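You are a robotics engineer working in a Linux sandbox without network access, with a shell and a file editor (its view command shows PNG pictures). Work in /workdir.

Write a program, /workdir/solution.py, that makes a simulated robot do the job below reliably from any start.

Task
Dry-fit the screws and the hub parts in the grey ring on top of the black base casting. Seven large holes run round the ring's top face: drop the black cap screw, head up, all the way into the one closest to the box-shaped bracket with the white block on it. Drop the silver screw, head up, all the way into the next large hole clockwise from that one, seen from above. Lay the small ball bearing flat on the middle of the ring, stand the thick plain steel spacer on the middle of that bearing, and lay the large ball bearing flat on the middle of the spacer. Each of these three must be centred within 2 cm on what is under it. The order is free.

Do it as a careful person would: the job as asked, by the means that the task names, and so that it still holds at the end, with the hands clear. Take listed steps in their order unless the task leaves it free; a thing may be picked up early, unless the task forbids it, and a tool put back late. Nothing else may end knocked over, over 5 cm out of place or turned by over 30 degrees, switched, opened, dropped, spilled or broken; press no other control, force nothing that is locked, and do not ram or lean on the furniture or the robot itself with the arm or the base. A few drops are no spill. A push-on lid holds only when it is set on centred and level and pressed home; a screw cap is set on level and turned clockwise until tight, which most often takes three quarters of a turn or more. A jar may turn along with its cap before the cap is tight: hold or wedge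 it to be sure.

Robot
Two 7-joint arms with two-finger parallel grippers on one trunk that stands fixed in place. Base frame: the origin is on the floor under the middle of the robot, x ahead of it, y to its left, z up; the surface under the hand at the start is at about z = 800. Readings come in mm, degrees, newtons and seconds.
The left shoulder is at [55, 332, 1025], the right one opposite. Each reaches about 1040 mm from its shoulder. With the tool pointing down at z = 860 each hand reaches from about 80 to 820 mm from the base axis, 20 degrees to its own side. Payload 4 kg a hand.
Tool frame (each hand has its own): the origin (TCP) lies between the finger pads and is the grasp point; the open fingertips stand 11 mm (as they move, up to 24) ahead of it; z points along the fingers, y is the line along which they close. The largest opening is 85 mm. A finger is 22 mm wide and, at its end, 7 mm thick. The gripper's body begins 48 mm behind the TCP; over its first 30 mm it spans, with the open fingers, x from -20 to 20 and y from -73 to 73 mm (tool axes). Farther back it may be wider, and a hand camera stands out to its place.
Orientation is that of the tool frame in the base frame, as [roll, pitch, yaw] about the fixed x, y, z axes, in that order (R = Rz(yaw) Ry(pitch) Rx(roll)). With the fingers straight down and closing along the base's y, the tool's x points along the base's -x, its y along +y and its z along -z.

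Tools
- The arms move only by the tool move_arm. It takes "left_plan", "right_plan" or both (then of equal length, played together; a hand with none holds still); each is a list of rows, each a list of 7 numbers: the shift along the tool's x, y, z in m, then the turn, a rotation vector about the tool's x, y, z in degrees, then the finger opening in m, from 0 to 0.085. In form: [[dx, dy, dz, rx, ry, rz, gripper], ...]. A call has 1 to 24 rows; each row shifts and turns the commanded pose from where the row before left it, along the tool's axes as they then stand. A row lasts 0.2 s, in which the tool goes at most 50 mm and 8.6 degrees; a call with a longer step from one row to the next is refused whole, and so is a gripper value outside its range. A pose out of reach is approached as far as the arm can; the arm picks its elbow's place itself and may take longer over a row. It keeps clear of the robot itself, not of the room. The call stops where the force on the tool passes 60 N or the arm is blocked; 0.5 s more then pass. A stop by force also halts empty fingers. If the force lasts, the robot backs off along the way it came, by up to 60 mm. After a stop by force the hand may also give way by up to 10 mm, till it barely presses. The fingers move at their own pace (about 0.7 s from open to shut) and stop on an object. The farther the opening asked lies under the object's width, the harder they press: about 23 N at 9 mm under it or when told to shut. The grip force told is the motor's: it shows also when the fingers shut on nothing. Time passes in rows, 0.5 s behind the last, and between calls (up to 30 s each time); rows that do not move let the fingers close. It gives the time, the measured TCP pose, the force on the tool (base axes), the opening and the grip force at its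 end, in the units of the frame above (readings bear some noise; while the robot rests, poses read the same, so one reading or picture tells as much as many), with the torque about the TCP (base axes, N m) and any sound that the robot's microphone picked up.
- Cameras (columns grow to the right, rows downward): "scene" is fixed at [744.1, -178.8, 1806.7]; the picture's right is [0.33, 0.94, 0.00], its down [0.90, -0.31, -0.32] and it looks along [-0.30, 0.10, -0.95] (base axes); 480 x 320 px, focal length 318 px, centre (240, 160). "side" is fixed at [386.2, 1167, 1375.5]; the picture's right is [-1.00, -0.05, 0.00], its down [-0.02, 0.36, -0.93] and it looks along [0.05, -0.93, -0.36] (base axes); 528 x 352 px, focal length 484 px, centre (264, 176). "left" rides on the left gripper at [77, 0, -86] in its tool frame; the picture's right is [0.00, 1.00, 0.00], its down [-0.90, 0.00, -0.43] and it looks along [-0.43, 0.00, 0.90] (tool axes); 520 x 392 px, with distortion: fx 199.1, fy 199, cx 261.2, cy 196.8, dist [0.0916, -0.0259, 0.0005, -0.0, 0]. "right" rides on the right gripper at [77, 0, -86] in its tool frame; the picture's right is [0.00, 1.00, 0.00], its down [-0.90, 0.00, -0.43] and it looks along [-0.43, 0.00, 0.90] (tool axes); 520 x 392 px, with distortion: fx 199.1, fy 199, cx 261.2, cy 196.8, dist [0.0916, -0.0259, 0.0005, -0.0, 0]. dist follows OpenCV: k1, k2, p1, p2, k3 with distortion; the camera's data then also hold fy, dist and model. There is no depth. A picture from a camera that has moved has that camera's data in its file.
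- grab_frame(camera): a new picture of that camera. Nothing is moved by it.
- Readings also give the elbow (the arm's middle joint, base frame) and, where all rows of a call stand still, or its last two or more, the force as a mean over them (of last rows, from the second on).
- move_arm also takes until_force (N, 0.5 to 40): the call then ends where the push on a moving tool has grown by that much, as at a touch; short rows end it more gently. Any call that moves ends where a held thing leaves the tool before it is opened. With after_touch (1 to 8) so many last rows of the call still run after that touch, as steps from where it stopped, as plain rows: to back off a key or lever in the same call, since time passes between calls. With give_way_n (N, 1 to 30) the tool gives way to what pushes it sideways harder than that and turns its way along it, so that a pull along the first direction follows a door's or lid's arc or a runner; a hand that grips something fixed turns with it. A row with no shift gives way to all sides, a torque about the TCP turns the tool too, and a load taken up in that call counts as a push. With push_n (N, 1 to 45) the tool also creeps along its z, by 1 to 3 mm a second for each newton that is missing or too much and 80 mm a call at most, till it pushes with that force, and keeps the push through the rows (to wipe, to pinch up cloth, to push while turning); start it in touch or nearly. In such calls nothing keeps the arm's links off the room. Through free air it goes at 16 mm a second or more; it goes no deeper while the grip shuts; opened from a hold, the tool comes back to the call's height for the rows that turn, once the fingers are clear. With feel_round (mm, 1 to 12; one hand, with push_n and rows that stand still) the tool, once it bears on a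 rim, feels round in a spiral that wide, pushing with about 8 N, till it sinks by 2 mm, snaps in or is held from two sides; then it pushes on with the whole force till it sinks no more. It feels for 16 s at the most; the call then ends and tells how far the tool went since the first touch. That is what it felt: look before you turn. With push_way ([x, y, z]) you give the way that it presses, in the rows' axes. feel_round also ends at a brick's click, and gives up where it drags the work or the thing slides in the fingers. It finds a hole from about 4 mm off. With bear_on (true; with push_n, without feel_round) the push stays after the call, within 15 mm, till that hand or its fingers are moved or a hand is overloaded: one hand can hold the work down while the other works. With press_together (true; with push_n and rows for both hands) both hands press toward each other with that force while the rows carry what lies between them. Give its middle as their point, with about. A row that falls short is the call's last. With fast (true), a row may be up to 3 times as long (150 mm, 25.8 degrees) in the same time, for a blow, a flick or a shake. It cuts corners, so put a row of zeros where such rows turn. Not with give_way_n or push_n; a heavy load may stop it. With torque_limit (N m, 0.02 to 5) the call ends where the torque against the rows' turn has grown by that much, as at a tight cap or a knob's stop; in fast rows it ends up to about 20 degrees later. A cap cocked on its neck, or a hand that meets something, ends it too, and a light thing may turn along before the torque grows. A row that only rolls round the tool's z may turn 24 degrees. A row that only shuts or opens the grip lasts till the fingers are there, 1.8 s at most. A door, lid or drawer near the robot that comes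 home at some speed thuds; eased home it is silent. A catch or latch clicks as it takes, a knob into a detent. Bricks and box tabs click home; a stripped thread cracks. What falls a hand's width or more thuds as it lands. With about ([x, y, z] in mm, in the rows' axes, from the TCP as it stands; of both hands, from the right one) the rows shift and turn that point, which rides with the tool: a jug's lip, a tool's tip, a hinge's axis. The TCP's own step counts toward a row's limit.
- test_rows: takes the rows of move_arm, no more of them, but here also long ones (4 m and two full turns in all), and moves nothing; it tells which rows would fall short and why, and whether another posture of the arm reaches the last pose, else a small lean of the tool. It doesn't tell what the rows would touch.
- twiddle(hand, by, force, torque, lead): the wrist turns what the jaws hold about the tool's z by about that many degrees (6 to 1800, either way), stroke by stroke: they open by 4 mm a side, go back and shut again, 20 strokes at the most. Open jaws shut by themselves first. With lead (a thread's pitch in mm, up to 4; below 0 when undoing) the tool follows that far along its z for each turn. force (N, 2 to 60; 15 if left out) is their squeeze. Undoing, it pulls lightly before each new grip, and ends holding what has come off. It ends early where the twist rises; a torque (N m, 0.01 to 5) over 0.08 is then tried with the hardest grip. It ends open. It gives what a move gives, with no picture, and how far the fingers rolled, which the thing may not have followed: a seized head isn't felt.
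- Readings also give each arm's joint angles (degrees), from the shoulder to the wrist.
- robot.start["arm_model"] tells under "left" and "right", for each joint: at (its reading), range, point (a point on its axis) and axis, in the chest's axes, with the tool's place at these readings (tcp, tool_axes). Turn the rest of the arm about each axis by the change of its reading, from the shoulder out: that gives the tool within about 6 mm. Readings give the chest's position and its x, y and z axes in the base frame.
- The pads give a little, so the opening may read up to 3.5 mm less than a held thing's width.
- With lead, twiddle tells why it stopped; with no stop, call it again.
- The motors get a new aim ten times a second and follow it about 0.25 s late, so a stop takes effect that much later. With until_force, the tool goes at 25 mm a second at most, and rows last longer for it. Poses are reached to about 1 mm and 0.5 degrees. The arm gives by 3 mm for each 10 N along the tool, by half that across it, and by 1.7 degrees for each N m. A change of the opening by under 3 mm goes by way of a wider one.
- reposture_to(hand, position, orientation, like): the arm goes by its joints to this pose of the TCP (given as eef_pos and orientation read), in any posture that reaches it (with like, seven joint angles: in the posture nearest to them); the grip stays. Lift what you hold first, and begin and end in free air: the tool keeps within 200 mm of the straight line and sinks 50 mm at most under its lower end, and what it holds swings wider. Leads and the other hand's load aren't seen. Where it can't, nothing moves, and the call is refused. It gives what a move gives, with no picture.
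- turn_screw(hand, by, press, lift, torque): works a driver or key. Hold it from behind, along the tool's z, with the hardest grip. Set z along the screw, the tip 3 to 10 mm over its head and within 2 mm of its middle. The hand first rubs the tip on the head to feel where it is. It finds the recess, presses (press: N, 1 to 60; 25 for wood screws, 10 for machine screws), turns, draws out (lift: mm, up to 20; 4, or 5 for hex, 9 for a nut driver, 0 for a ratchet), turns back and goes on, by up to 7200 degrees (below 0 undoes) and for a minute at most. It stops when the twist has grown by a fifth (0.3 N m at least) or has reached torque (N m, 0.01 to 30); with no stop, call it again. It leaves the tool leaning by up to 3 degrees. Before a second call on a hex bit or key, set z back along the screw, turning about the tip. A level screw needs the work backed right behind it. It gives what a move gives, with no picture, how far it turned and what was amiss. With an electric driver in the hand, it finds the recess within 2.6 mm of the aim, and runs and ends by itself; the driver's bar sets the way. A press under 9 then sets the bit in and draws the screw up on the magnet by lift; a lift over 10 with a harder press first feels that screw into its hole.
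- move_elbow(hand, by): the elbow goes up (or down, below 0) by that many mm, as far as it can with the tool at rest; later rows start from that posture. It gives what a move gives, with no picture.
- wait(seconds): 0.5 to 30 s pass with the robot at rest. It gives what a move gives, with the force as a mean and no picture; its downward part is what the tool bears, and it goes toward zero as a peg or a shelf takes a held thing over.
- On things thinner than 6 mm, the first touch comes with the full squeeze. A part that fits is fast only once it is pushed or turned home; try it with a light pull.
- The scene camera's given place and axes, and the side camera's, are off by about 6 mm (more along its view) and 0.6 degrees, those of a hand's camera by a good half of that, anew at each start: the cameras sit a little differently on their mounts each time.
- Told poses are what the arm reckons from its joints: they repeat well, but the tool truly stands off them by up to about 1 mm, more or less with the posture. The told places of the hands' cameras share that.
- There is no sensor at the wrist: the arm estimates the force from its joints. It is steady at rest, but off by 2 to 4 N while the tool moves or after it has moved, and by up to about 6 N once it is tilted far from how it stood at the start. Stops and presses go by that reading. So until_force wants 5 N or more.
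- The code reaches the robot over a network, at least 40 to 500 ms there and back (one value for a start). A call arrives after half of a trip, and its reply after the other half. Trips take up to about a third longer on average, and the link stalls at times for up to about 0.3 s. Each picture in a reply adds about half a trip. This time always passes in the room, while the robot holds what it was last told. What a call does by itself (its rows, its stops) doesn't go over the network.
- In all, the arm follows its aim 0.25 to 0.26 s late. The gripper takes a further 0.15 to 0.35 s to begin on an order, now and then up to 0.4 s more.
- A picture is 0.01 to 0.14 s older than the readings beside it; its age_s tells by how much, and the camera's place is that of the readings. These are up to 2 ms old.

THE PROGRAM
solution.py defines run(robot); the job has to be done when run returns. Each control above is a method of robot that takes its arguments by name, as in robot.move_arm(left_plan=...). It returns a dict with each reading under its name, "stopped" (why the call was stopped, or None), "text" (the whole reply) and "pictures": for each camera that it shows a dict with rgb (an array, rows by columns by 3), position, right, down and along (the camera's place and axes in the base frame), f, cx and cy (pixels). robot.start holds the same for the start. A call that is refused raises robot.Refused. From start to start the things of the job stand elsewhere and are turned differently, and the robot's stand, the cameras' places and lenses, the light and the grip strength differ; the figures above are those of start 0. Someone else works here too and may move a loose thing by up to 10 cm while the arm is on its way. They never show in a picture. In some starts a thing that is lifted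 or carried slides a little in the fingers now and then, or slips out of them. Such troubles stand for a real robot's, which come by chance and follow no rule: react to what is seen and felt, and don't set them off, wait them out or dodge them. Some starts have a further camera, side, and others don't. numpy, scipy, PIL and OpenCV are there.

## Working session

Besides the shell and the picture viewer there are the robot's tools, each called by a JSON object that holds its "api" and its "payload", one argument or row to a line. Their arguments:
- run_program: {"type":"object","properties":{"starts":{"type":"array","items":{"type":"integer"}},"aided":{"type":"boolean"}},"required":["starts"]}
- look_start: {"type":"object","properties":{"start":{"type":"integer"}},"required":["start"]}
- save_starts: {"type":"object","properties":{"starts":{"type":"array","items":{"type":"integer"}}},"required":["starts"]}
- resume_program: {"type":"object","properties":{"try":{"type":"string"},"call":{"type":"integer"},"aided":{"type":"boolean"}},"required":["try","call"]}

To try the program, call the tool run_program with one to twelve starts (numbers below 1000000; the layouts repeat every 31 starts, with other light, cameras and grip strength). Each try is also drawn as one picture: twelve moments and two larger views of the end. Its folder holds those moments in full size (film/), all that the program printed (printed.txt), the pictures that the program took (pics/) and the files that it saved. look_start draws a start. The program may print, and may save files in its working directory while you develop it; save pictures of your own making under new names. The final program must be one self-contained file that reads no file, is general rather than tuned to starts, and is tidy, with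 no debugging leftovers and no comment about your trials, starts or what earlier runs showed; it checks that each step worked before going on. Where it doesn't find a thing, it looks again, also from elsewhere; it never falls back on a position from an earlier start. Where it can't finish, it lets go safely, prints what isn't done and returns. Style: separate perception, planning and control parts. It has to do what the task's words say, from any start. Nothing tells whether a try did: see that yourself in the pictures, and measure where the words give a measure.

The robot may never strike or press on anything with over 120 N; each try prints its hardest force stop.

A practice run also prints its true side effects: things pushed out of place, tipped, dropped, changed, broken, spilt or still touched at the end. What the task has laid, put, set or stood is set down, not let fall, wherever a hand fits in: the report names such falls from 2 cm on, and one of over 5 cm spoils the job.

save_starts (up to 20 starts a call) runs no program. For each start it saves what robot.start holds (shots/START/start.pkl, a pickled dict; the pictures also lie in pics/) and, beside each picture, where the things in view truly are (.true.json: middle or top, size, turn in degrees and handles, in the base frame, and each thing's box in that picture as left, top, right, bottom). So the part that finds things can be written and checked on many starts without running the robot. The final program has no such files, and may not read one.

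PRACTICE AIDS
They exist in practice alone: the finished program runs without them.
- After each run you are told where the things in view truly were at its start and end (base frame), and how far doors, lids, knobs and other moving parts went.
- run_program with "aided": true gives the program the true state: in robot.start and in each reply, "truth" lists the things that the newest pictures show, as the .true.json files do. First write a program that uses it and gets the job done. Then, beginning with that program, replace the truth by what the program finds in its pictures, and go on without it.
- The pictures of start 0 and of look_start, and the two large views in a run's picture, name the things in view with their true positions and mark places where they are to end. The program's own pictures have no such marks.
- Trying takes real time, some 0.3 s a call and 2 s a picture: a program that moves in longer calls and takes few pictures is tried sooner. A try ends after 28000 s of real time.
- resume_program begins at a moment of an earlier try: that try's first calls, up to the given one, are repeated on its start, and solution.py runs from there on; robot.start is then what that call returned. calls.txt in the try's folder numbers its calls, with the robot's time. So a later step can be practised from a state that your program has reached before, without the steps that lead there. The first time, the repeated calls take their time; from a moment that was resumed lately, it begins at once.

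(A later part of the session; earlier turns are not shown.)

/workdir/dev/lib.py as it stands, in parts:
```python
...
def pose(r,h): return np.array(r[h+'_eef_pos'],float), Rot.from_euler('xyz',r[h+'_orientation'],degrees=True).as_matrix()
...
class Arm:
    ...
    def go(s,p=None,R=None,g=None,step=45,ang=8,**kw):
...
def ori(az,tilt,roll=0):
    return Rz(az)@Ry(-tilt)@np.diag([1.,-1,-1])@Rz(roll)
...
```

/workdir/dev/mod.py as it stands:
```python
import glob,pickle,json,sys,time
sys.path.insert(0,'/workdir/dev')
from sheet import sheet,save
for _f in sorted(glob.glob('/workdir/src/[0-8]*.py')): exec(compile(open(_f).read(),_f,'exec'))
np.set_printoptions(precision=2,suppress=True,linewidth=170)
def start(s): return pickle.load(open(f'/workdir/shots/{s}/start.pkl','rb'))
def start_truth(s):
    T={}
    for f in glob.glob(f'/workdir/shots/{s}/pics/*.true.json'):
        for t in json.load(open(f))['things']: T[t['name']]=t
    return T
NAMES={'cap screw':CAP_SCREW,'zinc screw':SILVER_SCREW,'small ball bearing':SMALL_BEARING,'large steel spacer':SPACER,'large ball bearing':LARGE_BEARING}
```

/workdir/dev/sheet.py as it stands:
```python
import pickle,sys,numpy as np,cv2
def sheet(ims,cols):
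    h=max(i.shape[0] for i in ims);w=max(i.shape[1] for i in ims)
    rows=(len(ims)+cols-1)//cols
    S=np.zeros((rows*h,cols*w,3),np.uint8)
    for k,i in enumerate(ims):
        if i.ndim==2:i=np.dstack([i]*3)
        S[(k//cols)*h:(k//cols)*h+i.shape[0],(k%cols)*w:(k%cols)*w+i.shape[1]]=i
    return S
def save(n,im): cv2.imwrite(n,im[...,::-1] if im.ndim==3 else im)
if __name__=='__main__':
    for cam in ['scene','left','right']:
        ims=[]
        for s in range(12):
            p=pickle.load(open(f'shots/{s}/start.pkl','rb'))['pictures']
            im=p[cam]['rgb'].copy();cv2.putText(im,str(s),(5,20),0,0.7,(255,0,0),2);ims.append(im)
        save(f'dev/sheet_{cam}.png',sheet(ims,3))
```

View /workdir/dev/z.png

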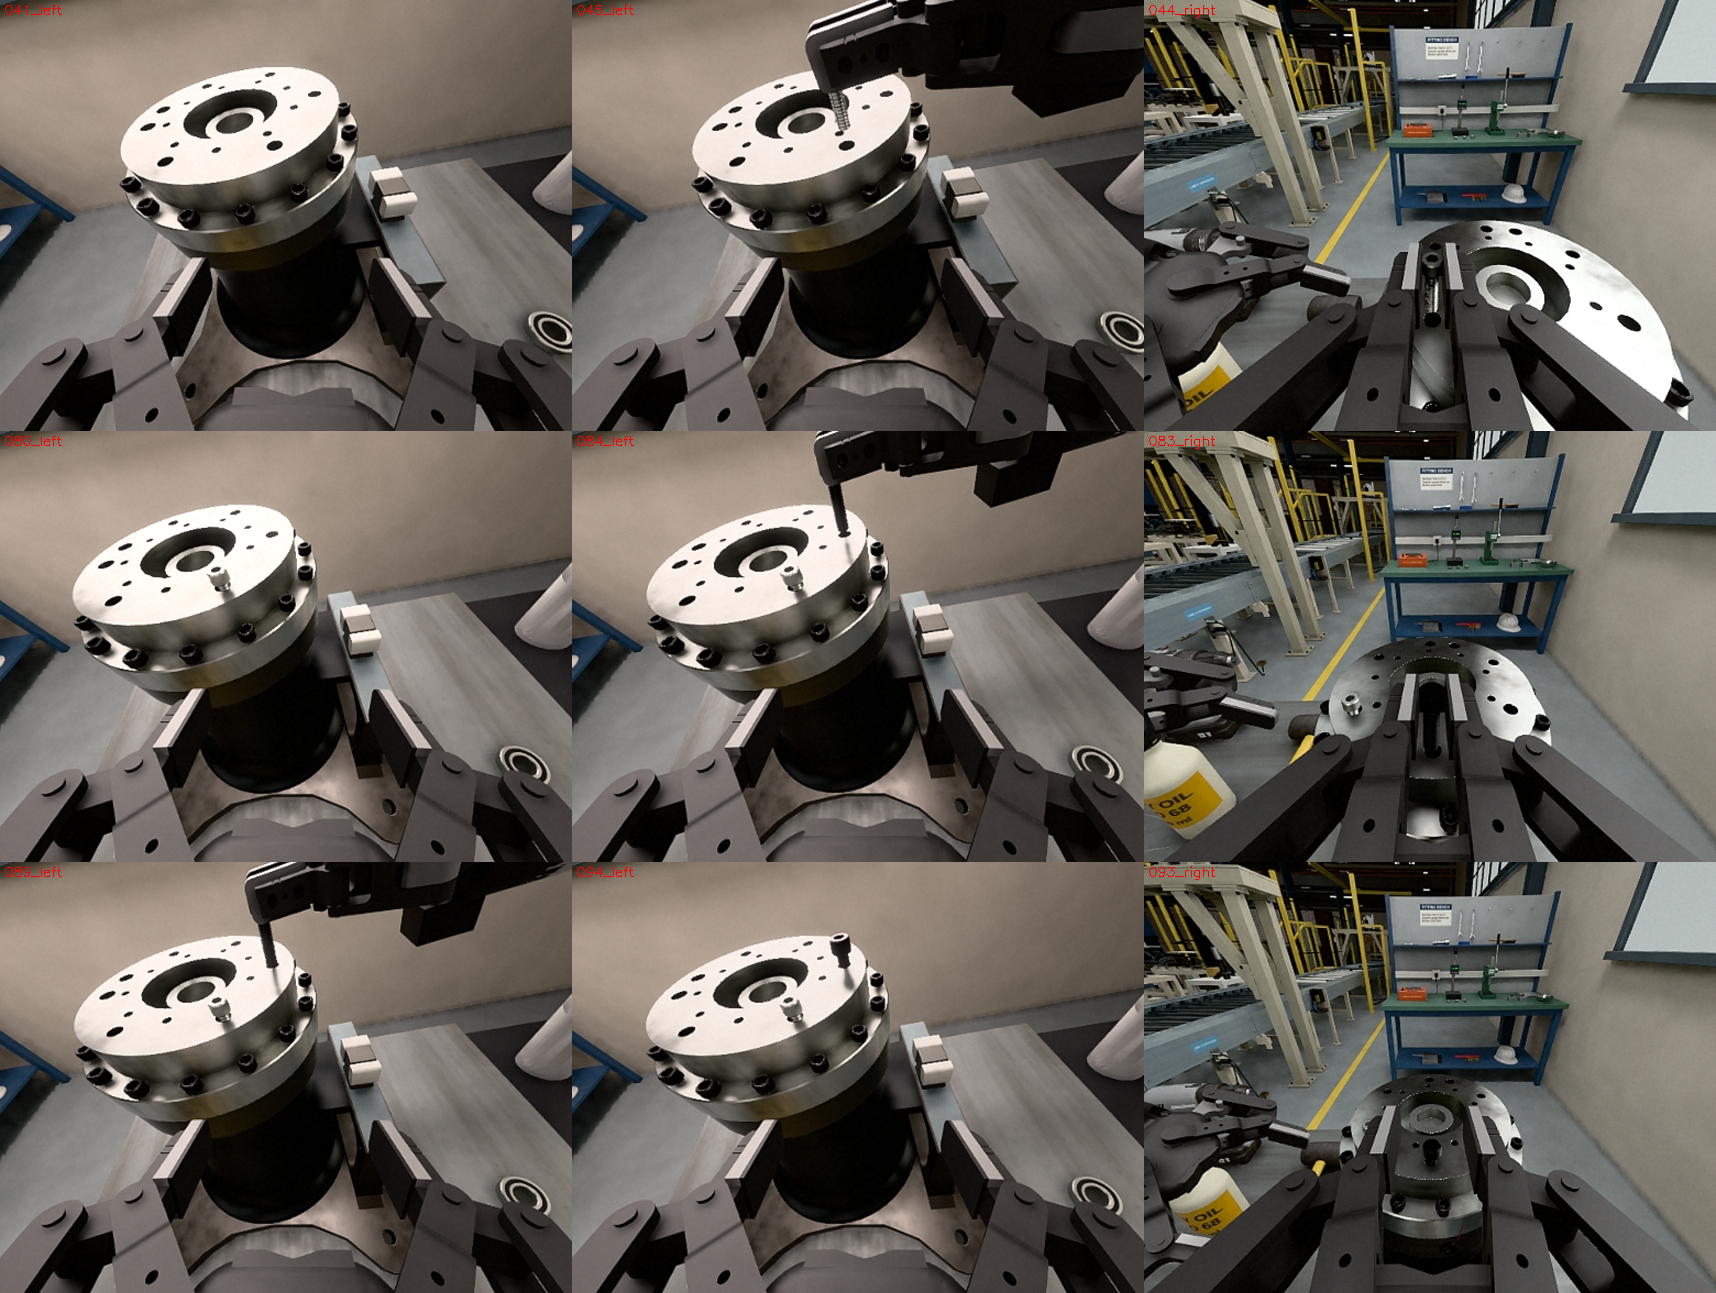

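View /workdir/dev/z2.png

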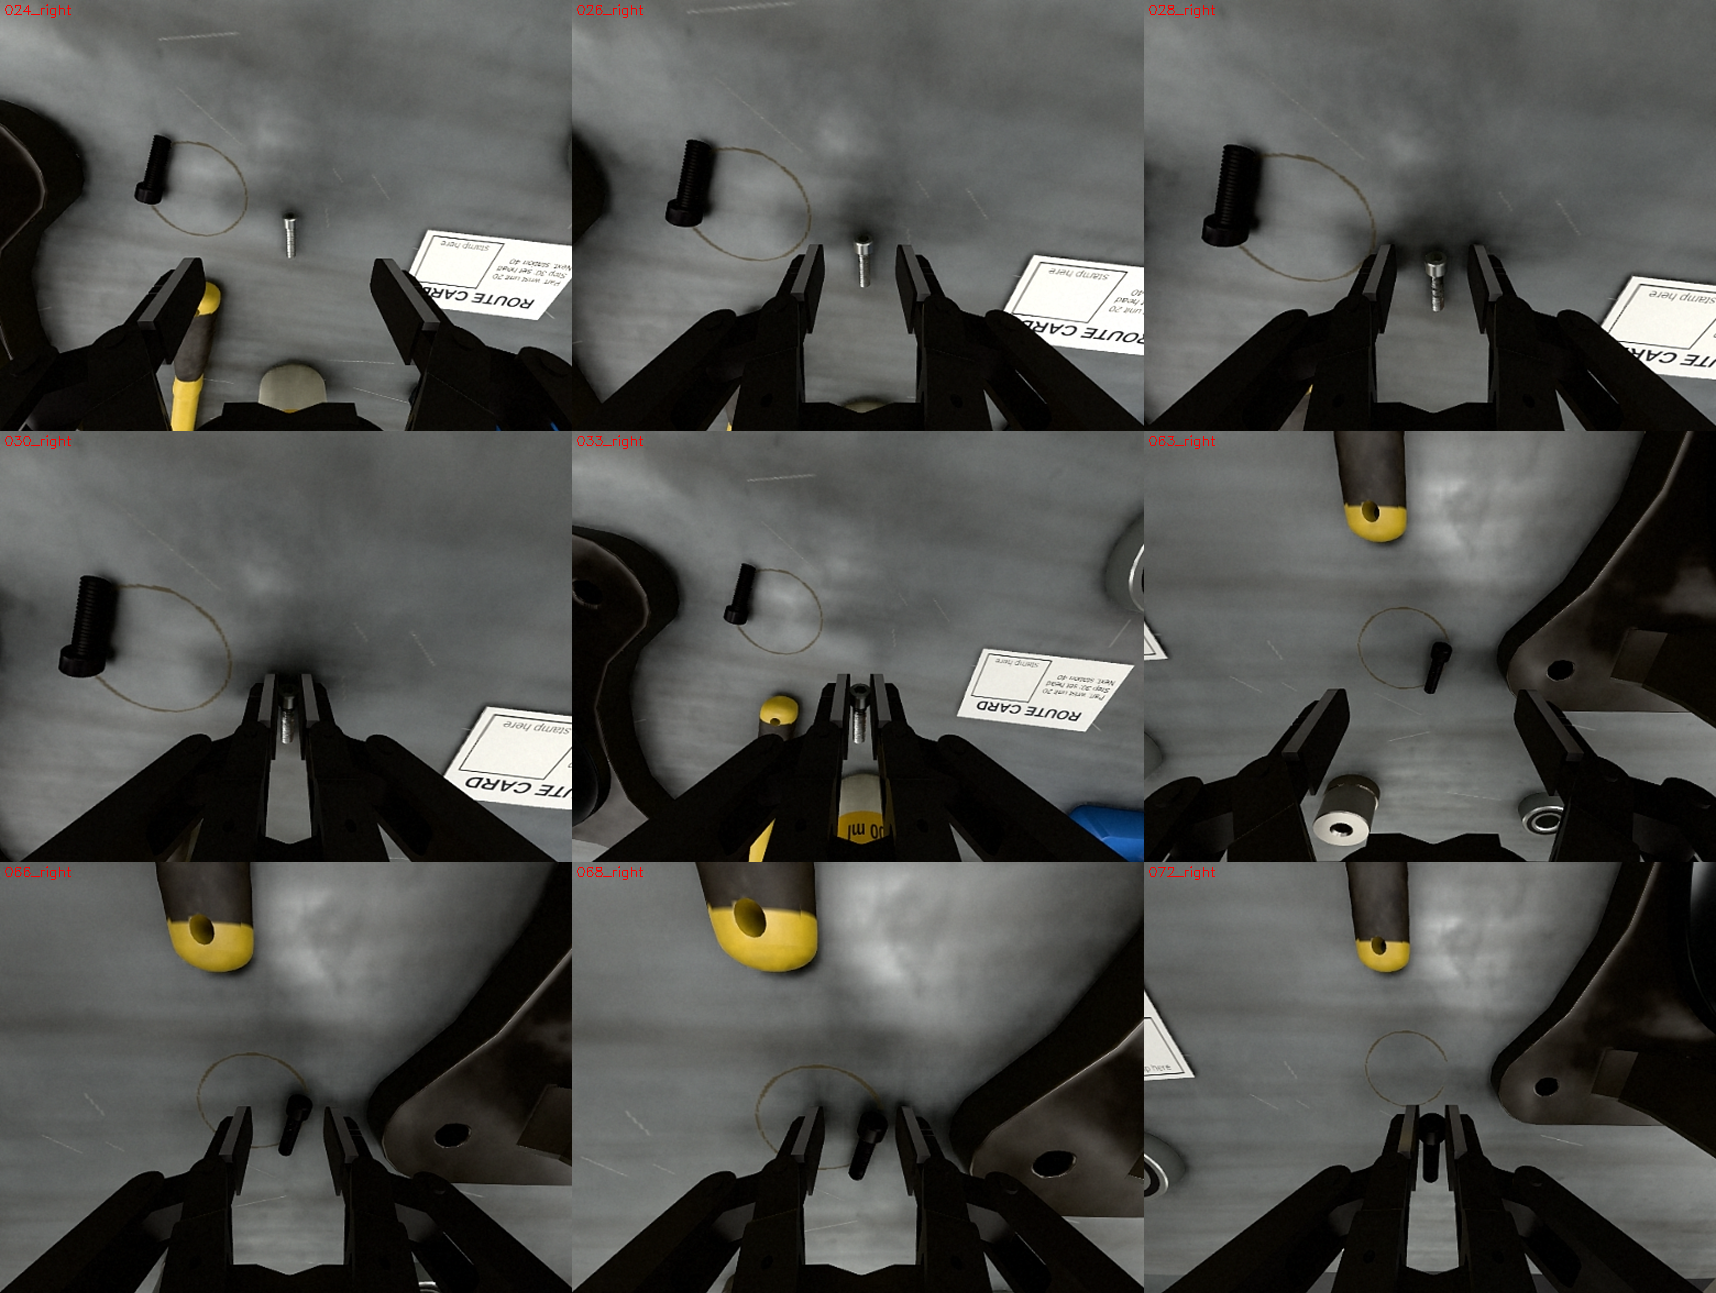

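```bash
cd /workdir; cat > /tmp/a.py <<'E'
import sys; sys.path.insert(0,'dev')
from mod import *
np.set_printoptions(precision=0,suppress=True,linewidth=220)
for s in range(31):
    d=start(s);T=start_truth(s)
    print(s,*[ (np.array(d[h+'_eef_pos']),np.array(d[h+'_orientation']),np.array(d[h+'_joint angles']))[i] for h in('right','left') for i in range(3)], 'side' in d['pictures'])
print(d['arm_model']['right']);print(d['arm_model']['left']);print(d.keys())
E
python /tmp/a.py
```

```text
0 [ 374. -336. 1129.] [180.   0. 180.] [104. -28.  70.  93.  26.  97. 146.] [ 374.  335. 1129.] [-180.    0. -180.] [ -62.   37. -112.   90.   35.  103.  135.] True
1 [ 373. -335. 1129.] [-180.   -0. -180.] [ 81.  -7.  74.  93.   7.  89. 173.] [ 374.  335. 1130.] [-180.    0. -180.] [104. -27.  70.  93.  25.  96. 148.] True
2 [ 374. -335. 1129.] [ 180.    0. -180.] [-108.  -19.  -79.   90.  -19.   94. -152.] [ 374.  335. 1129.] [-180.    0.  180.] [-109.  -20.  -78.   90.  -20.   94. -150.] True
3 [ 374. -335. 1129.] [-180.    0. -180.] [ 81.  -7.  74.  93.   7.  89. 173.] [ 374.  335. 1130.] [-180.    0.  180.] [-108.  -20.  -78.   90.  -19.   94. -150.] True
4 [ 373. -336. 1129.] [180.   0. 180.] [-108.  -18.  -80.   90.  -18.   93. -153.] [ 374.  335. 1129.] [-180.    0.  180.] [-107.  -15.  -83.   90.  -15.   92. -156.] True
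5 [ 373. -336. 1128.] [180.  -0. 180.] [-108.  -19.  -79.   90.  -18.   94. -152.] [ 374.  335. 1129.] [180.   0. 180.] [-110.  -22.  -76.   90.  -21.   95. -148.] True
6 [ 374. -335. 1129.] [ 180.    0. -180.] [-108.  -18.  -80.   90.  -18.   93. -153.] [ 374.  335. 1130.] [-180.    0.  180.] [106. -30.  69.  93.  28.  98. 144.] True
7 [ 374. -335. 1129.] [180.   0. 180.] [ 81.  -7.  74.  93.   7.  89. 173.] [ 374.  335. 1130.] [-180.    0.  180.] [ -69.   27. -103.   90.   26.   96.  148.] True
8 [ 374. -335. 1129.] [ 180.    0. -180.] [105. -28.  70.  93.  26.  97. 146.] [ 374.  335. 1130.] [180.   0. 180.] [-108.  -19.  -79.   90.  -19.   94. -151.] True
9 [ 374. -336. 1129.] [180.  -0. 180.] [105. -28.  70.  93.  26.  97. 146.] [ 374.  336. 1130.] [180.   0. 180.] [113. -38.  63.  93.  34. 104. 133.] True
10 [ 373. -336. 1129.] [ 180.    0. -180.] [-108.  -18.  -80.   90.  -18.   93. -153.] [ 374.  336. 1130.] [180.   0. 180.] [-108.  -19.  -79.   90.  -18.   93. -152.] True
11 [ 374. -336. 1129.] [180.   0. 180.] [-108.  -18.  -80.   90.  -18.   93. -153.] [ 374.  335. 1129.] [-180.    0. -180.] [-110.  -22.  -77.   90.  -21.   95. -148.] True
12 [ 373. -335. 1129.] [-180.   -0.  180.] [ 81.  -7.  74.  93.   7.  89. 173.] [ 374.  336. 1129.] [ 180.    0. -180.] [104. -27.  70.  93.  26.  96. 148.] True
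13 [ 373. -335. 1129.] [ 180.    0. -180.] [-108.  -18.  -80.   90.  -18.   93. -152.] [ 374.  336. 1130.] [-180.    0.  180.] [110. -35.  66.  93.  32. 101. 138.] True
14 [ 373. -336. 1129.] [180.   0. 180.] [-108.  -18.  -80.   90.  -18.   93. -153.] [ 374.  335. 1129.] [-180.    0. -180.] [106. -30.  69.  93.  28.  98. 144.] True
15 [ 374. -335. 1129.] [-180.    0. -180.] [104. -28.  70.  93.  26.  96. 147.] [ 373.  335. 1129.] [180.   0. 180.] [109. -33.  66.  93.  31. 100. 139.] True
16 [ 373. -336. 1130.] [180.   0. 180.] [-109.  -21.  -77.   90.  -21.   95. -149.] [ 374.  335. 1130.] [-180.    0.  180.] [ -64.   34. -110.   90.   33.  101.  138.] True
17 [ 373. -335. 1129.] [180.   0. 180.] [ 81.  -7.  74.  93.   7.  89. 173.] [ 374.  335. 1129.] [ 180.    0. -180.] [ -69.   27. -103.   90.   26.   96.  148.] True
18 [ 374. -335. 1129.] [180.   0. 180.] [-109.  -21.  -77.   90.  -21.   95. -149.] [ 374.  335. 1129.] [-180.    0. -180.] [-109.  -21.  -77.   90.  -20.   95. -149.] True
19 [ 374. -335. 1129.] [-180.    0. -180.] [ 81.  -7.  74.  93.   7.  89. 173.] [ 374.  335. 1129.] [ 180.    0. -180.] [104. -27.  70.  93.  26.  96. 148.] True
20 [ 374. -336. 1129.] [-180.    0.  180.] [104. -28.  70.  93.  26.  97. 146.] [ 374.  336. 1129.] [-180.    0. -180.] [ -63.   37. -112.   90.   35.  103.  135.] True
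21 [ 374. -336. 1129.] [180.   0. 180.] [104. -28.  70.  93.  26.  96. 147.] [ 374.  335. 1129.] [-180.    0. -180.] [-109.  -21.  -77.   90.  -21.   95. -148.] True
22 [ 374. -336. 1129.] [-180.    0.  180.] [104. -28.  70.  93.  26.  96. 147.] [ 374.  336. 1129.] [ 180.    0. -180.] [113. -38.  63.  93.  34. 104. 133.] True
23 [ 374. -336. 1129.] [-180.    0.  180.] [104. -28.  70.  93.  26.  96. 147.] [ 374.  335. 1129.] [180.   0. 180.] [109. -33.  66.  93.  31. 100. 139.] True
24 [ 373. -335. 1129.] [ 180.    0. -180.] [ 81.  -7.  74.  93.   7.  89. 173.] [ 373.  335. 1129.] [-180.    0.  180.] [ -69.   27. -103.   90.   26.   96.  148.] True
25 [ 374. -335. 1129.] [-180.    0. -180.] [ 81.  -7.  74.  93.   7.  89. 173.] [ 374.  335. 1129.] [-180.    0. -180.] [-108.  -20.  -78.   90.  -19.   94. -151.] True
26 [ 373. -336. 1129.] [-180.   -0.  180.] [ 81.  -7.  74.  93.   7.  89. 173.] [ 374.  335. 1130.] [-180.    0. -180.] [ -69.   27. -103.   90.   26.   96.  148.] True
27 [ 374. -336. 1130.] [-180.    0.  180.] [ 81.  -7.  74.  93.   7.  89. 173.] [ 374.  335. 1129.] [ 180.    0. -180.] [-108.  -20.  -78.   90.  -19.   94. -150.] True
28 [ 374. -336. 1129.] [180.   0. 180.] [-108.  -18.  -80.   90.  -18.   93. -153.] [ 374.  335. 1129.] [180.   0. 180.] [-106.  -16.  -82.   90.  -15.   92. -156.] True
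29 [ 374. -336. 1129.] [-180.    0. -180.] [-108.  -19.  -79.   90.  -18.   94. -152.] [ 373.  335. 1129.] [-180.    0.  180.] [108. -32.  67.  93.  30.  99. 141.] True
30 [ 374. -336. 1129.] [ 180.    0. -180.] [-108.  -18.  -80.   90.  -18.   93. -153.] [ 373.  336. 1129.] [ 180.    0. -180.] [-107.  -15.  -83.   90.  -15.   92. -156.] True
{'at': [-107.81, -17.9, -80.04, 89.85, -17.74, 93.19, -152.76], 'range': [[-175.0, 175.0], [-126.0, 126.0], [-175.0, 175.0], [2.0, 145.0], [-175.0, 175.0], [-117.0, 117.0], [-175.0, 175.0]], 'point': [[60.0, -330.0, -128.4], [54.9, -328.4, 0.0], [68.6, -264.8, 200.2], [91.2, -197.9, 398.5], [279.1, -287.9, 408.1], [373.2, -336.1, 414.0], [373.4, -335.8, 246.6]], 'axis': [[0.0, 0.0, 1.0], [0.9521, -0.3059, 0.0], [-0.094, -0.2926, -0.9516], [0.4513, 0.8395, -0.3027], [-0.8876, 0.4572, -0.0556], [0.4578, 0.8891, 0.0016], [-0.0007, -0.0014, 1.0]], 'slides': [False, False, False, False, False, False, False], 'tcp': [373.5, -335.6, 104.5], 'tool_axes': [[-1.0, 0.0001, -0.0007], [0.0001, 1.0, 0.0014], [0.0007, 0.0014, -1.0]]}
{'at': [-106.7, -15.4, -82.6, 89.87, -15.13, 92.04, -156.32], 'range': [[-175.0, 175.0], [-126.0, 126.0], [-175.0, 175.0], [2.0, 145.0], [-175.0, 175.0], [-117.0, 117.0], [-175.0, 175.0]], 'point': [[60.0, 330.0, -128.4], [54.9, 328.5, 0.0], [64.8, 273.1, 202.8], [83.4, 214.0, 404.0], [276.5, 292.5, 409.9], [373.4, 335.0, 413.7], [373.4, 335.3, 246.3]], 'axis': [[0.0, 0.0, -1.0], [-0.9578, -0.2874, 0.0], [0.0763, -0.2543, 0.9641], [-0.3981, 0.8787, 0.2633], [0.9143, 0.4034, 0.0363], [-0.4037, 0.9149, 0.0026], [-0.0003, 0.0026, -1.0]], 'slides': [False, False, False, False, False, False, False], 'tcp': [373.4, 335.7, 104.2], 'tool_axes': [[-1.0, -0.0024, 0.0003], [-0.0024, 1.0, 0.0026], [-0.0003, 0.0026, -1.0]]}
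dict_keys(['stopped', 'text', 'time', 'left_eef_pos', 'left_orientation', 'left_ft_force', 'left_moment', 'left_width', 'left_grip_force', 'left_joint angles', 'left_elbow', 'right_eef_pos', 'right_orientation', 'right_ft_force', 'right_moment', 'right_width', 'right_grip_force', 'right_joint angles', 'right_elbow', 'chest position', 'chest axes', 'pictures', 'arm_model'])
```

```bash
cd /workdir; cat runs/004_start3/printed.txt | cut -c1-260 | head -90; sed -n '/^def run/,$p' runs/004_start3/solution.py
```

```text
ik [-23.7 -23.3   0.2 100.9 -28.7  67.3  41.7] 3.1959125517386546e-13
right repost [ 400.4 -329.9 1260.5] [-23.2, -23.3, 0.7, 100.9, -28.7, 67.2, 41.7] None 7.4
time: 7.4
left_eef_pos: [373.9, 335.2, 1129.4]
left_orientation: [-180.0, 0.1, 180.0]
left_ft_force: [0.4, 0.8, 0.6]
left_moment: [-0.25, 0.23, 0.09]
left_width: 85.1
left_grip_force: 0.1
left_joint angles: [-108.5, -19.7, -78.4, 89.8, -19.4, 94.0, -150.5]
left_elbow: [97.0, 187.1, 1419.1]
right_eef_pos: [400.4, -329.9, 1260.5]
right_orientation: [-179.8, -45.2, 15.0]
right_ft_force: [-3.1, -1.6, -0.4]
right_moment: [-0.1, -0.2, 0.12]
right_width: 85.1
right_grip_force: 0.0
right_joint angles: [-23.2, -23.3, 0.7, 100.9, -28.7, 67.2, 41.7]
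right_elbow: [-95.0, -270.2, 1411.0]
chest position: [-0.1, 0.0, 1024.8]
chest axes: [[1.0, 0.0, 0.0], [0.0, 1.0, 0.0], [0.0, 0.0, 1.0]]
ik [-22.4 -15.9   0.1 107.9 -34.7  56.9  53.6] 4.63290920596293e-13
left repost [ 449.9  330.3 1200.2] [-21.2, -15.8, 0.9, 107.7, -34.2, 56.9, 53.1] None 18.5
right go [ 670. -200. 1194.] -> [ 669.6 -201.9 1193.5] err 2.0 0.5 None [-1.4, -2.2, -0.8] 85.1 [-7.4, 17.2, -25.9, 73.8, 9.9, 50.9, -3.5] [] 21.4
right go [ 660. -220. 1184.] -> [ 659.7 -220.6 1182. ] err 2.1 0.4 None [-2.1, -1.6, 0.2] 85.1 [-45.2, 31.8, -64.0, 76.0, -5.8, 50.1, 47.5] [] 24.0
right go [ 650. -190. 1184.] -> [ 649.3 -190.8 1182.2] err 2.1 0.2 None [-1.6, -1.2, -0.3] 85.1 [33.0, 16.2, 2.8, 82.5, 45.7, 54.6, -69.1] [] 27.5
right go [ 600. -200. 1194.] -> [ 600.  -201.2 1191.9] err 2.4 0.3 None [-2.3, -2.6, 0.9] 85.1 [25.8, 3.7, 8.5, 132.0, 168.5, 41.1, -172.6] [] 30.7
right go [ 650. -200. 1169.] -> [ 649.3 -200.5 1167.5] err 1.7 0.2 None [-2.0, -0.2, 0.8] 85.1 [-32.7, 44.1, -99.4, 81.4, 74.4, 75.6, -48.5] [] 37.2
right go [ 450. -150. 1230.] -> [ 450.  -149.8 1228.2] err 1.8 0.3 None [-2.1, -2.4, -1.0] 85.1 [-47.7, 34.2, -128.2, 94.7, 60.6, 83.5, -54.7] [] 39.2
right go [ 430.   147.1 1050. ] -> [ 430.4  146.2 1048.9] err 1.5 0.3 None [-1.4, -0.3, -0.2] 85.1 [26.5, 52.2, -78.0, 57.1, 58.7, 94.1, -42.4] [] 42.3
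right go [ 430.   147.1 1050. ] -> [ 430.9  146.5 1048.4] err 1.9 0.2 None [-0.9, 0.3, -1.0] 85.1 [34.2, 58.4, -81.0, 39.0, 62.7, 109.1, 44.7] [] 45.9
right go [517.3 147.1 880. ] -> [516.8 146.2 877.6] err 2.6 0.5 None [-1.8, 0.1, -1.2] 85.1 [28.4, 74.5, -83.2, 42.8, 74.2, 97.2, 119.7] [] 48.3
right go [517.3 147.1 845. ] -> [517.7 145.2 843. ] err 2.8 0.5 None [-1.8, 0.1, -1.5] 40.3 [27.2, 76.5, -81.5, 46.4, 74.6, 93.5, 117.6] [] 50.0
right go [517.3 147.1 826. ] -> [517.6 145.3 823.5] err 3.1 0.6 None [-1.8, -1.1, -0.7] 40.3 [26.8, 77.8, -80.6, 47.7, 74.9, 91.7, 117.0] [] 51.1
time: 51.1
left_eef_pos: [450.0, 330.0, 1200.1]
left_orientation: [179.8, -44.9, -19.9]
left_ft_force: [-0.2, 2.0, -0.1]
left_moment: [-0.24, 0.0, -0.22]
left_width: 85.1
left_grip_force: 0.0
left_joint angles: [-21.2, -15.8, 0.9, 107.7, -34.2, 56.8, 53.0]
left_elbow: [-48.8, 293.9, 1430.0]
right_eef_pos: [517.6, 145.3, 823.5]
right_orientation: [-179.6, 0.0, -169.4]
right_ft_force: [-1.8, -1.1, -0.7]
right_moment: [-0.36, -0.3, -0.01]
right_width: 40.3
right_grip_force: 0.1
right_joint angles: [26.8, 77.8, -80.6, 47.7, 74.9, 91.7, 117.0]
right_elbow: [430.9, -155.1, 1119.9]
right joints allow a turn about the tool's z of: [300.0, -50.0]
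chest position: [-0.1, 0.0, 1024.8]
chest axes: [[1.0, 0.0, 0.0], [0.0, 1.0, 0.0], [0.0, 0.0, 1.0]]
right go [517.6 145.3 823.5] -> [517.3 145.4 824.4] err 1.0 0.1 None [-1.9, -0.4, 0.4] 12.5 [26.8, 77.8, -80.6, 47.7, 74.9, 91.7, 117.0] [] 52.7
{'name': 'zinc screw', 'centre': [534.0, 148.0, 805.0], 'size': [12.0, 12.0, 38.0], 'yaw': -90.0, 'tilt': 86, 'foot_top_z': [796.0, 814.0]}
right go [517.3 147.1 900. ] -> [517.  147.1 899.9] err 0.3 0.1 None [-1.5, -0.8, -1.5] 12.5 [29.5, 72.4, -81.9, 40.4, 72.6, 98.6, 120.8] [] 54.4
{'name': 'zinc screw', 'centre': [533.0, 150.0, 881.0], 'size': [12.0, 12.0, 38.0], 'yaw': -90.0, 'tilt': 86, 'foot_top_z': [872.0, 890.0]}
right go [ 430.   147.1 1050. ] -> [ 430.6  146.6 1050.7] err 1.1 0.3 None [-1.3, 0.0, -2.8] 12.5 [34.1, 57.6, -79.3, 39.2, 60.8, 108.3, 25.2] [] 57.6
right go [ 450.  -50. 1200.] -> [ 452.3  -52.3 1200. ] err 3.3 0.4 None [-3.8, -1.0, 0.1] 12.5 [-39.9, 20.0, -110.6, 98.3, 57.1, 63.4, -61.6] [] 60.7
time: 60.7
left_eef_pos: [450.0, 330.0, 1200.1]
left_orientation: [179.8, -44.9, -19.9]
left_ft_force: [-0.3, 1.2, -0.6]
left_moment: [-0.18, -0.11, -0.11]
left_width: 85.1
left_grip_force: 0.0
left_joint angles: [-21.2, -15.8, 0.9, 107.7, -34.2, 56.9, 53.1]
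left_elbow: [-48.8, 293.9, 1430.0]
right_eef_pos: [452.3, -52.3, 1200.0]
right_orientation: [-179.9, -44.9, 20.3]
right_ft_force: [-3.8, -1.0, 0.1]
right_moment: [-0.18, -0.43, 0.04]
right_width: 12.5
right_grip_force: 24.2
right_joint angles: [-39.9, 20.0, -110.6, 98.3, 57.1, 63.4, -61.6]
right_elbow: [157.0, -429.7, 1422.1]
right joints allow a turn about the tool's z of: [130.0, -250.0]
chest position: [-0.1, 0.0, 1024.8]
chest axes: [[1.0, 0.0, 0.0], [0.0, 1.0, 0.0], [0.0, 0.0, 1.0]]
{'name': 'zinc screw', 'centre': [454.0, -51.0, 1175.0], 'size': [12.0, 12.0, 38.0], 'yaw': 46.0, 'tilt': 41, 'foot_top_z': [1156.0, 1195.0]}
left go [ 635.   50. 1150.] -> [ 635.6   50.2 1149.9] err 0.6 0.3 None [0.7, 1.9, -0.8] 85.1 [-3.0, 39.9, -6.0, 62.6, -61.7, 82.6, 110.3] [] 64.2
left go [ 635.  -55. 1110.] -> [ 635.3  -54.  1109.7] err 1.1 0.3 None [0.9, 1.2, -0.5] 85.1 [6.2, 42.9, -8.2, 64.6, -62.8, 70.4, 110.4] [] 66.2
right go [ 535. -139. 1214.] -> [ 534.6 -138.2 1212.6] err 1.7 0.4 None [-2.3, -1.3, 1.8] 12.5 [-73.9, -7.2, -113.3, 127.3, 121.1, 46.4, -144.0] [] 68.6
right go [ 617. -139. 1184.] -> [ 616.6 -139.1 1182.7] err 1.4 0.4 None [-3.6, -1.3, 1.5] 12.5 [-99.6, -21.5, -120.6, 121.5, 144.2, 35.7, -171.6] [] 69.9
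{'name': 'zinc screw', 'centre': [634.0, -139.0, 1165.0], 'size': [12.0, 12.0, 38.0], 'yaw': 20.0, 'tilt': 2, 'foot_top_z': [1146.0, 1184.0]}
right go [ 617. -139. 1154.] -> [ 616.5 -138.8 1153.1] err 1.0 0.4 None [-3.4, -1.5, 0.9] 12.5 [-111.0, -21.7, -134.9, 124.4, 144.2, 43.5, -171.7] [] 74.1
{'name': 'zinc screw', 'centre': [634.0, -139.0, 1135.0], 'size': [12.0, 12.0, 38.0], 'yaw': 20.0, 'tilt': 1, 'foot_top_z': [1116.0, 1155.0]}
right go [ 617. -139. 1154.] -> [ 616.5 -138.8 1152.7] err 1.4 0.4 None [-3.4, -1.3, 0.8] 35.0 [-111.0, -21.7, -135.0, 124.4, 144.2, 43.5, -171.7] [] 75.8
{'name': 'zinc screw', 'centre': [634.0, -138.0, 1127.0], 'size': [12.0, 12.0, 38.0], 'yaw': 24.0, 'tilt': 0, 'foot_top_z': [1108.0, 1147.0]}
def run(robot):
    T={t['name']:t for t in robot.start['truth']}
    L=Arm(robot,'left');R=Arm(robot,'right');KL=Kin(robot.start,'left');KR=Kin(robot.start,'right')
    c=np.array(T['gear ring face']['top'])
    log=[]
    def grab(h):
        r=robot.grab_frame(camera=h);A=L if h=='left' else R
        log.append((h,r['pictures'][h],{k:v for k,v in R.last.items()},{k:v for k,v in L.last.items()},r['truth']));pickle.dump(log,open('log.pkl','wb'))
        return {t['name']:t for t in r['truth']}
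    r=repost(R,KR,[400,-330,1260],ori(15,45));print(r['text'])
    repost(L,KL,[450,330,1200],ori(-20,45))
    for az,t,ro,off in [(15,40,0,[0,0,60]),(50,50,0,[-10,-20,50]),(-20,50,0,[-20,10,50]),(10,85,0,[-70,0,60]),(10,40,0,[-20,0,35])]:
        R.go(c+off,ori(az,t,ro));grab('right')
    R.go([450,-150,1230],ori(20,40))
    for n,hn,az,off in [('zinc screw','front left ring hole',191,15),('cap screw','front ring hole',0,17.5)]:
        p=np.array(T[n]['centre']);hole=np.array(T[hn]['top']);hole[2]=1134
        head=p+off*np.array([np.cos(np.radians(az)),np.sin(np.radians(az)),0])
        R.go([430,head[1],1050],ori(40,10))
        if az>90: R.go(R=ori(120,0))
        R.go([head[0],head[1],880],ori(az,0),g=85);grab('right')
        R.go([head[0],head[1],845],ori(az,0),g=40);grab('right')
        R.go([head[0],head[1],826],step=10);grab('right')
        R.go(g=0);print(grab('right').get(n))
        R.go([head[0],head[1],900],step=25);print(grab('right').get(n))
        R.go([430,head[1],1050],ori(100 if az>90 else 20,0))
        R.go([450,-50,1200],ori(20,45));print(grab('right').get(n))
        L.go([hole[0],c[1]+250,1150],ori(-90,65,10))
        L.go([hole[0],c[1]+145,1110],ori(-90,65,10));grab('left')
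        R.go(hole+[-100,0,80],ori(0,85))
        R.go(hole+[-18,0,50],ori(0,85));print(grab('right').get(n));grab('left');robot.grab_frame(camera='side')
        R.go(hole+[-18,0,20],step=2,until_force=6);print(grab('right').get(n));grab('left')
        R.go(g=35);print(grab('right').get(n))
        R.go(hole+[-60,0,80]);print(grab('right').get(n));grab('left')
        L.go([hole[0],c[1]+250,1150])
        L.go([450,330,1200],ori(-20,45))
        R.go([450,-150,1230],ori(20,40))
```

```bash
cd /workdir; cat dev/lib.py > solution.py; cat >> solution.py <<'E'
def run(robot):
    L=Arm(robot,'left');R=Arm(robot,'right')
    def rp(A,p,O,like):
        try:
            r=robot.reposture_to(hand=A.h,position=list(p),orientation=Rot.from_matrix(O).as_euler('xyz',degrees=True).tolist(),like=like)
        except robot.Refused as e:
            print('REFUSED',e);return
        A.p,A.R=pose(r,A.h);print(A.h,'repost',A.p,r[A.h+'_joint angles'],r['stopped'],r['time'])
    R.go([340,-335,1270]);L.go([340,335,1270])
    rp(L,[350,520,1330],ori(20,55),[-50,-25,0,100,0,60,0])
    rp(R,[400,-280,1260],ori(15,55),[0,-25,0,100,0,60,0])
    r=robot.test_rows(right_plan=[[0,0,0.1,0,0,0,0.085],[0,0,0.1,0,0,30,0.085]]);print(r)
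    r=robot.test_rows(right_plan=[[0,0,0.1,0,0,0,0.085],[0,0,0.8,0,0,30,0.085]]);print(r)
    r=robot.test_rows(right_plan=[[0,0,0.0,0,0,120,0.085],[0,0,0.0,0,0,120,0.085]]);print(r)
    r=robot.test_rows(right_plan=[[0,0,-0.4,0,0,0,0.085],[0,0,0.4,0,0,0,0.085]]);print(r)
    r=robot.test_rows(right_plan=[[0,-0.75,0.1,0,0,0,0.085]]);print(r)
    R.go([450,-150,1230],ori(0,70))
    for d in [(0,0,0),(0.3,0,0),(0.3,0,0),(-0.3,0,0),(0,0.3,0),(0,0.3,0),(0,-0.3,0),(0,0,0.3),(0,0,-0.3),(1,0,0),(-1,0,0),(0,1,0),(0,-1,0),(0,0,-10),(0,0,10)]:
        R.go(R.p+d)
E
```

```text
(no output)
```

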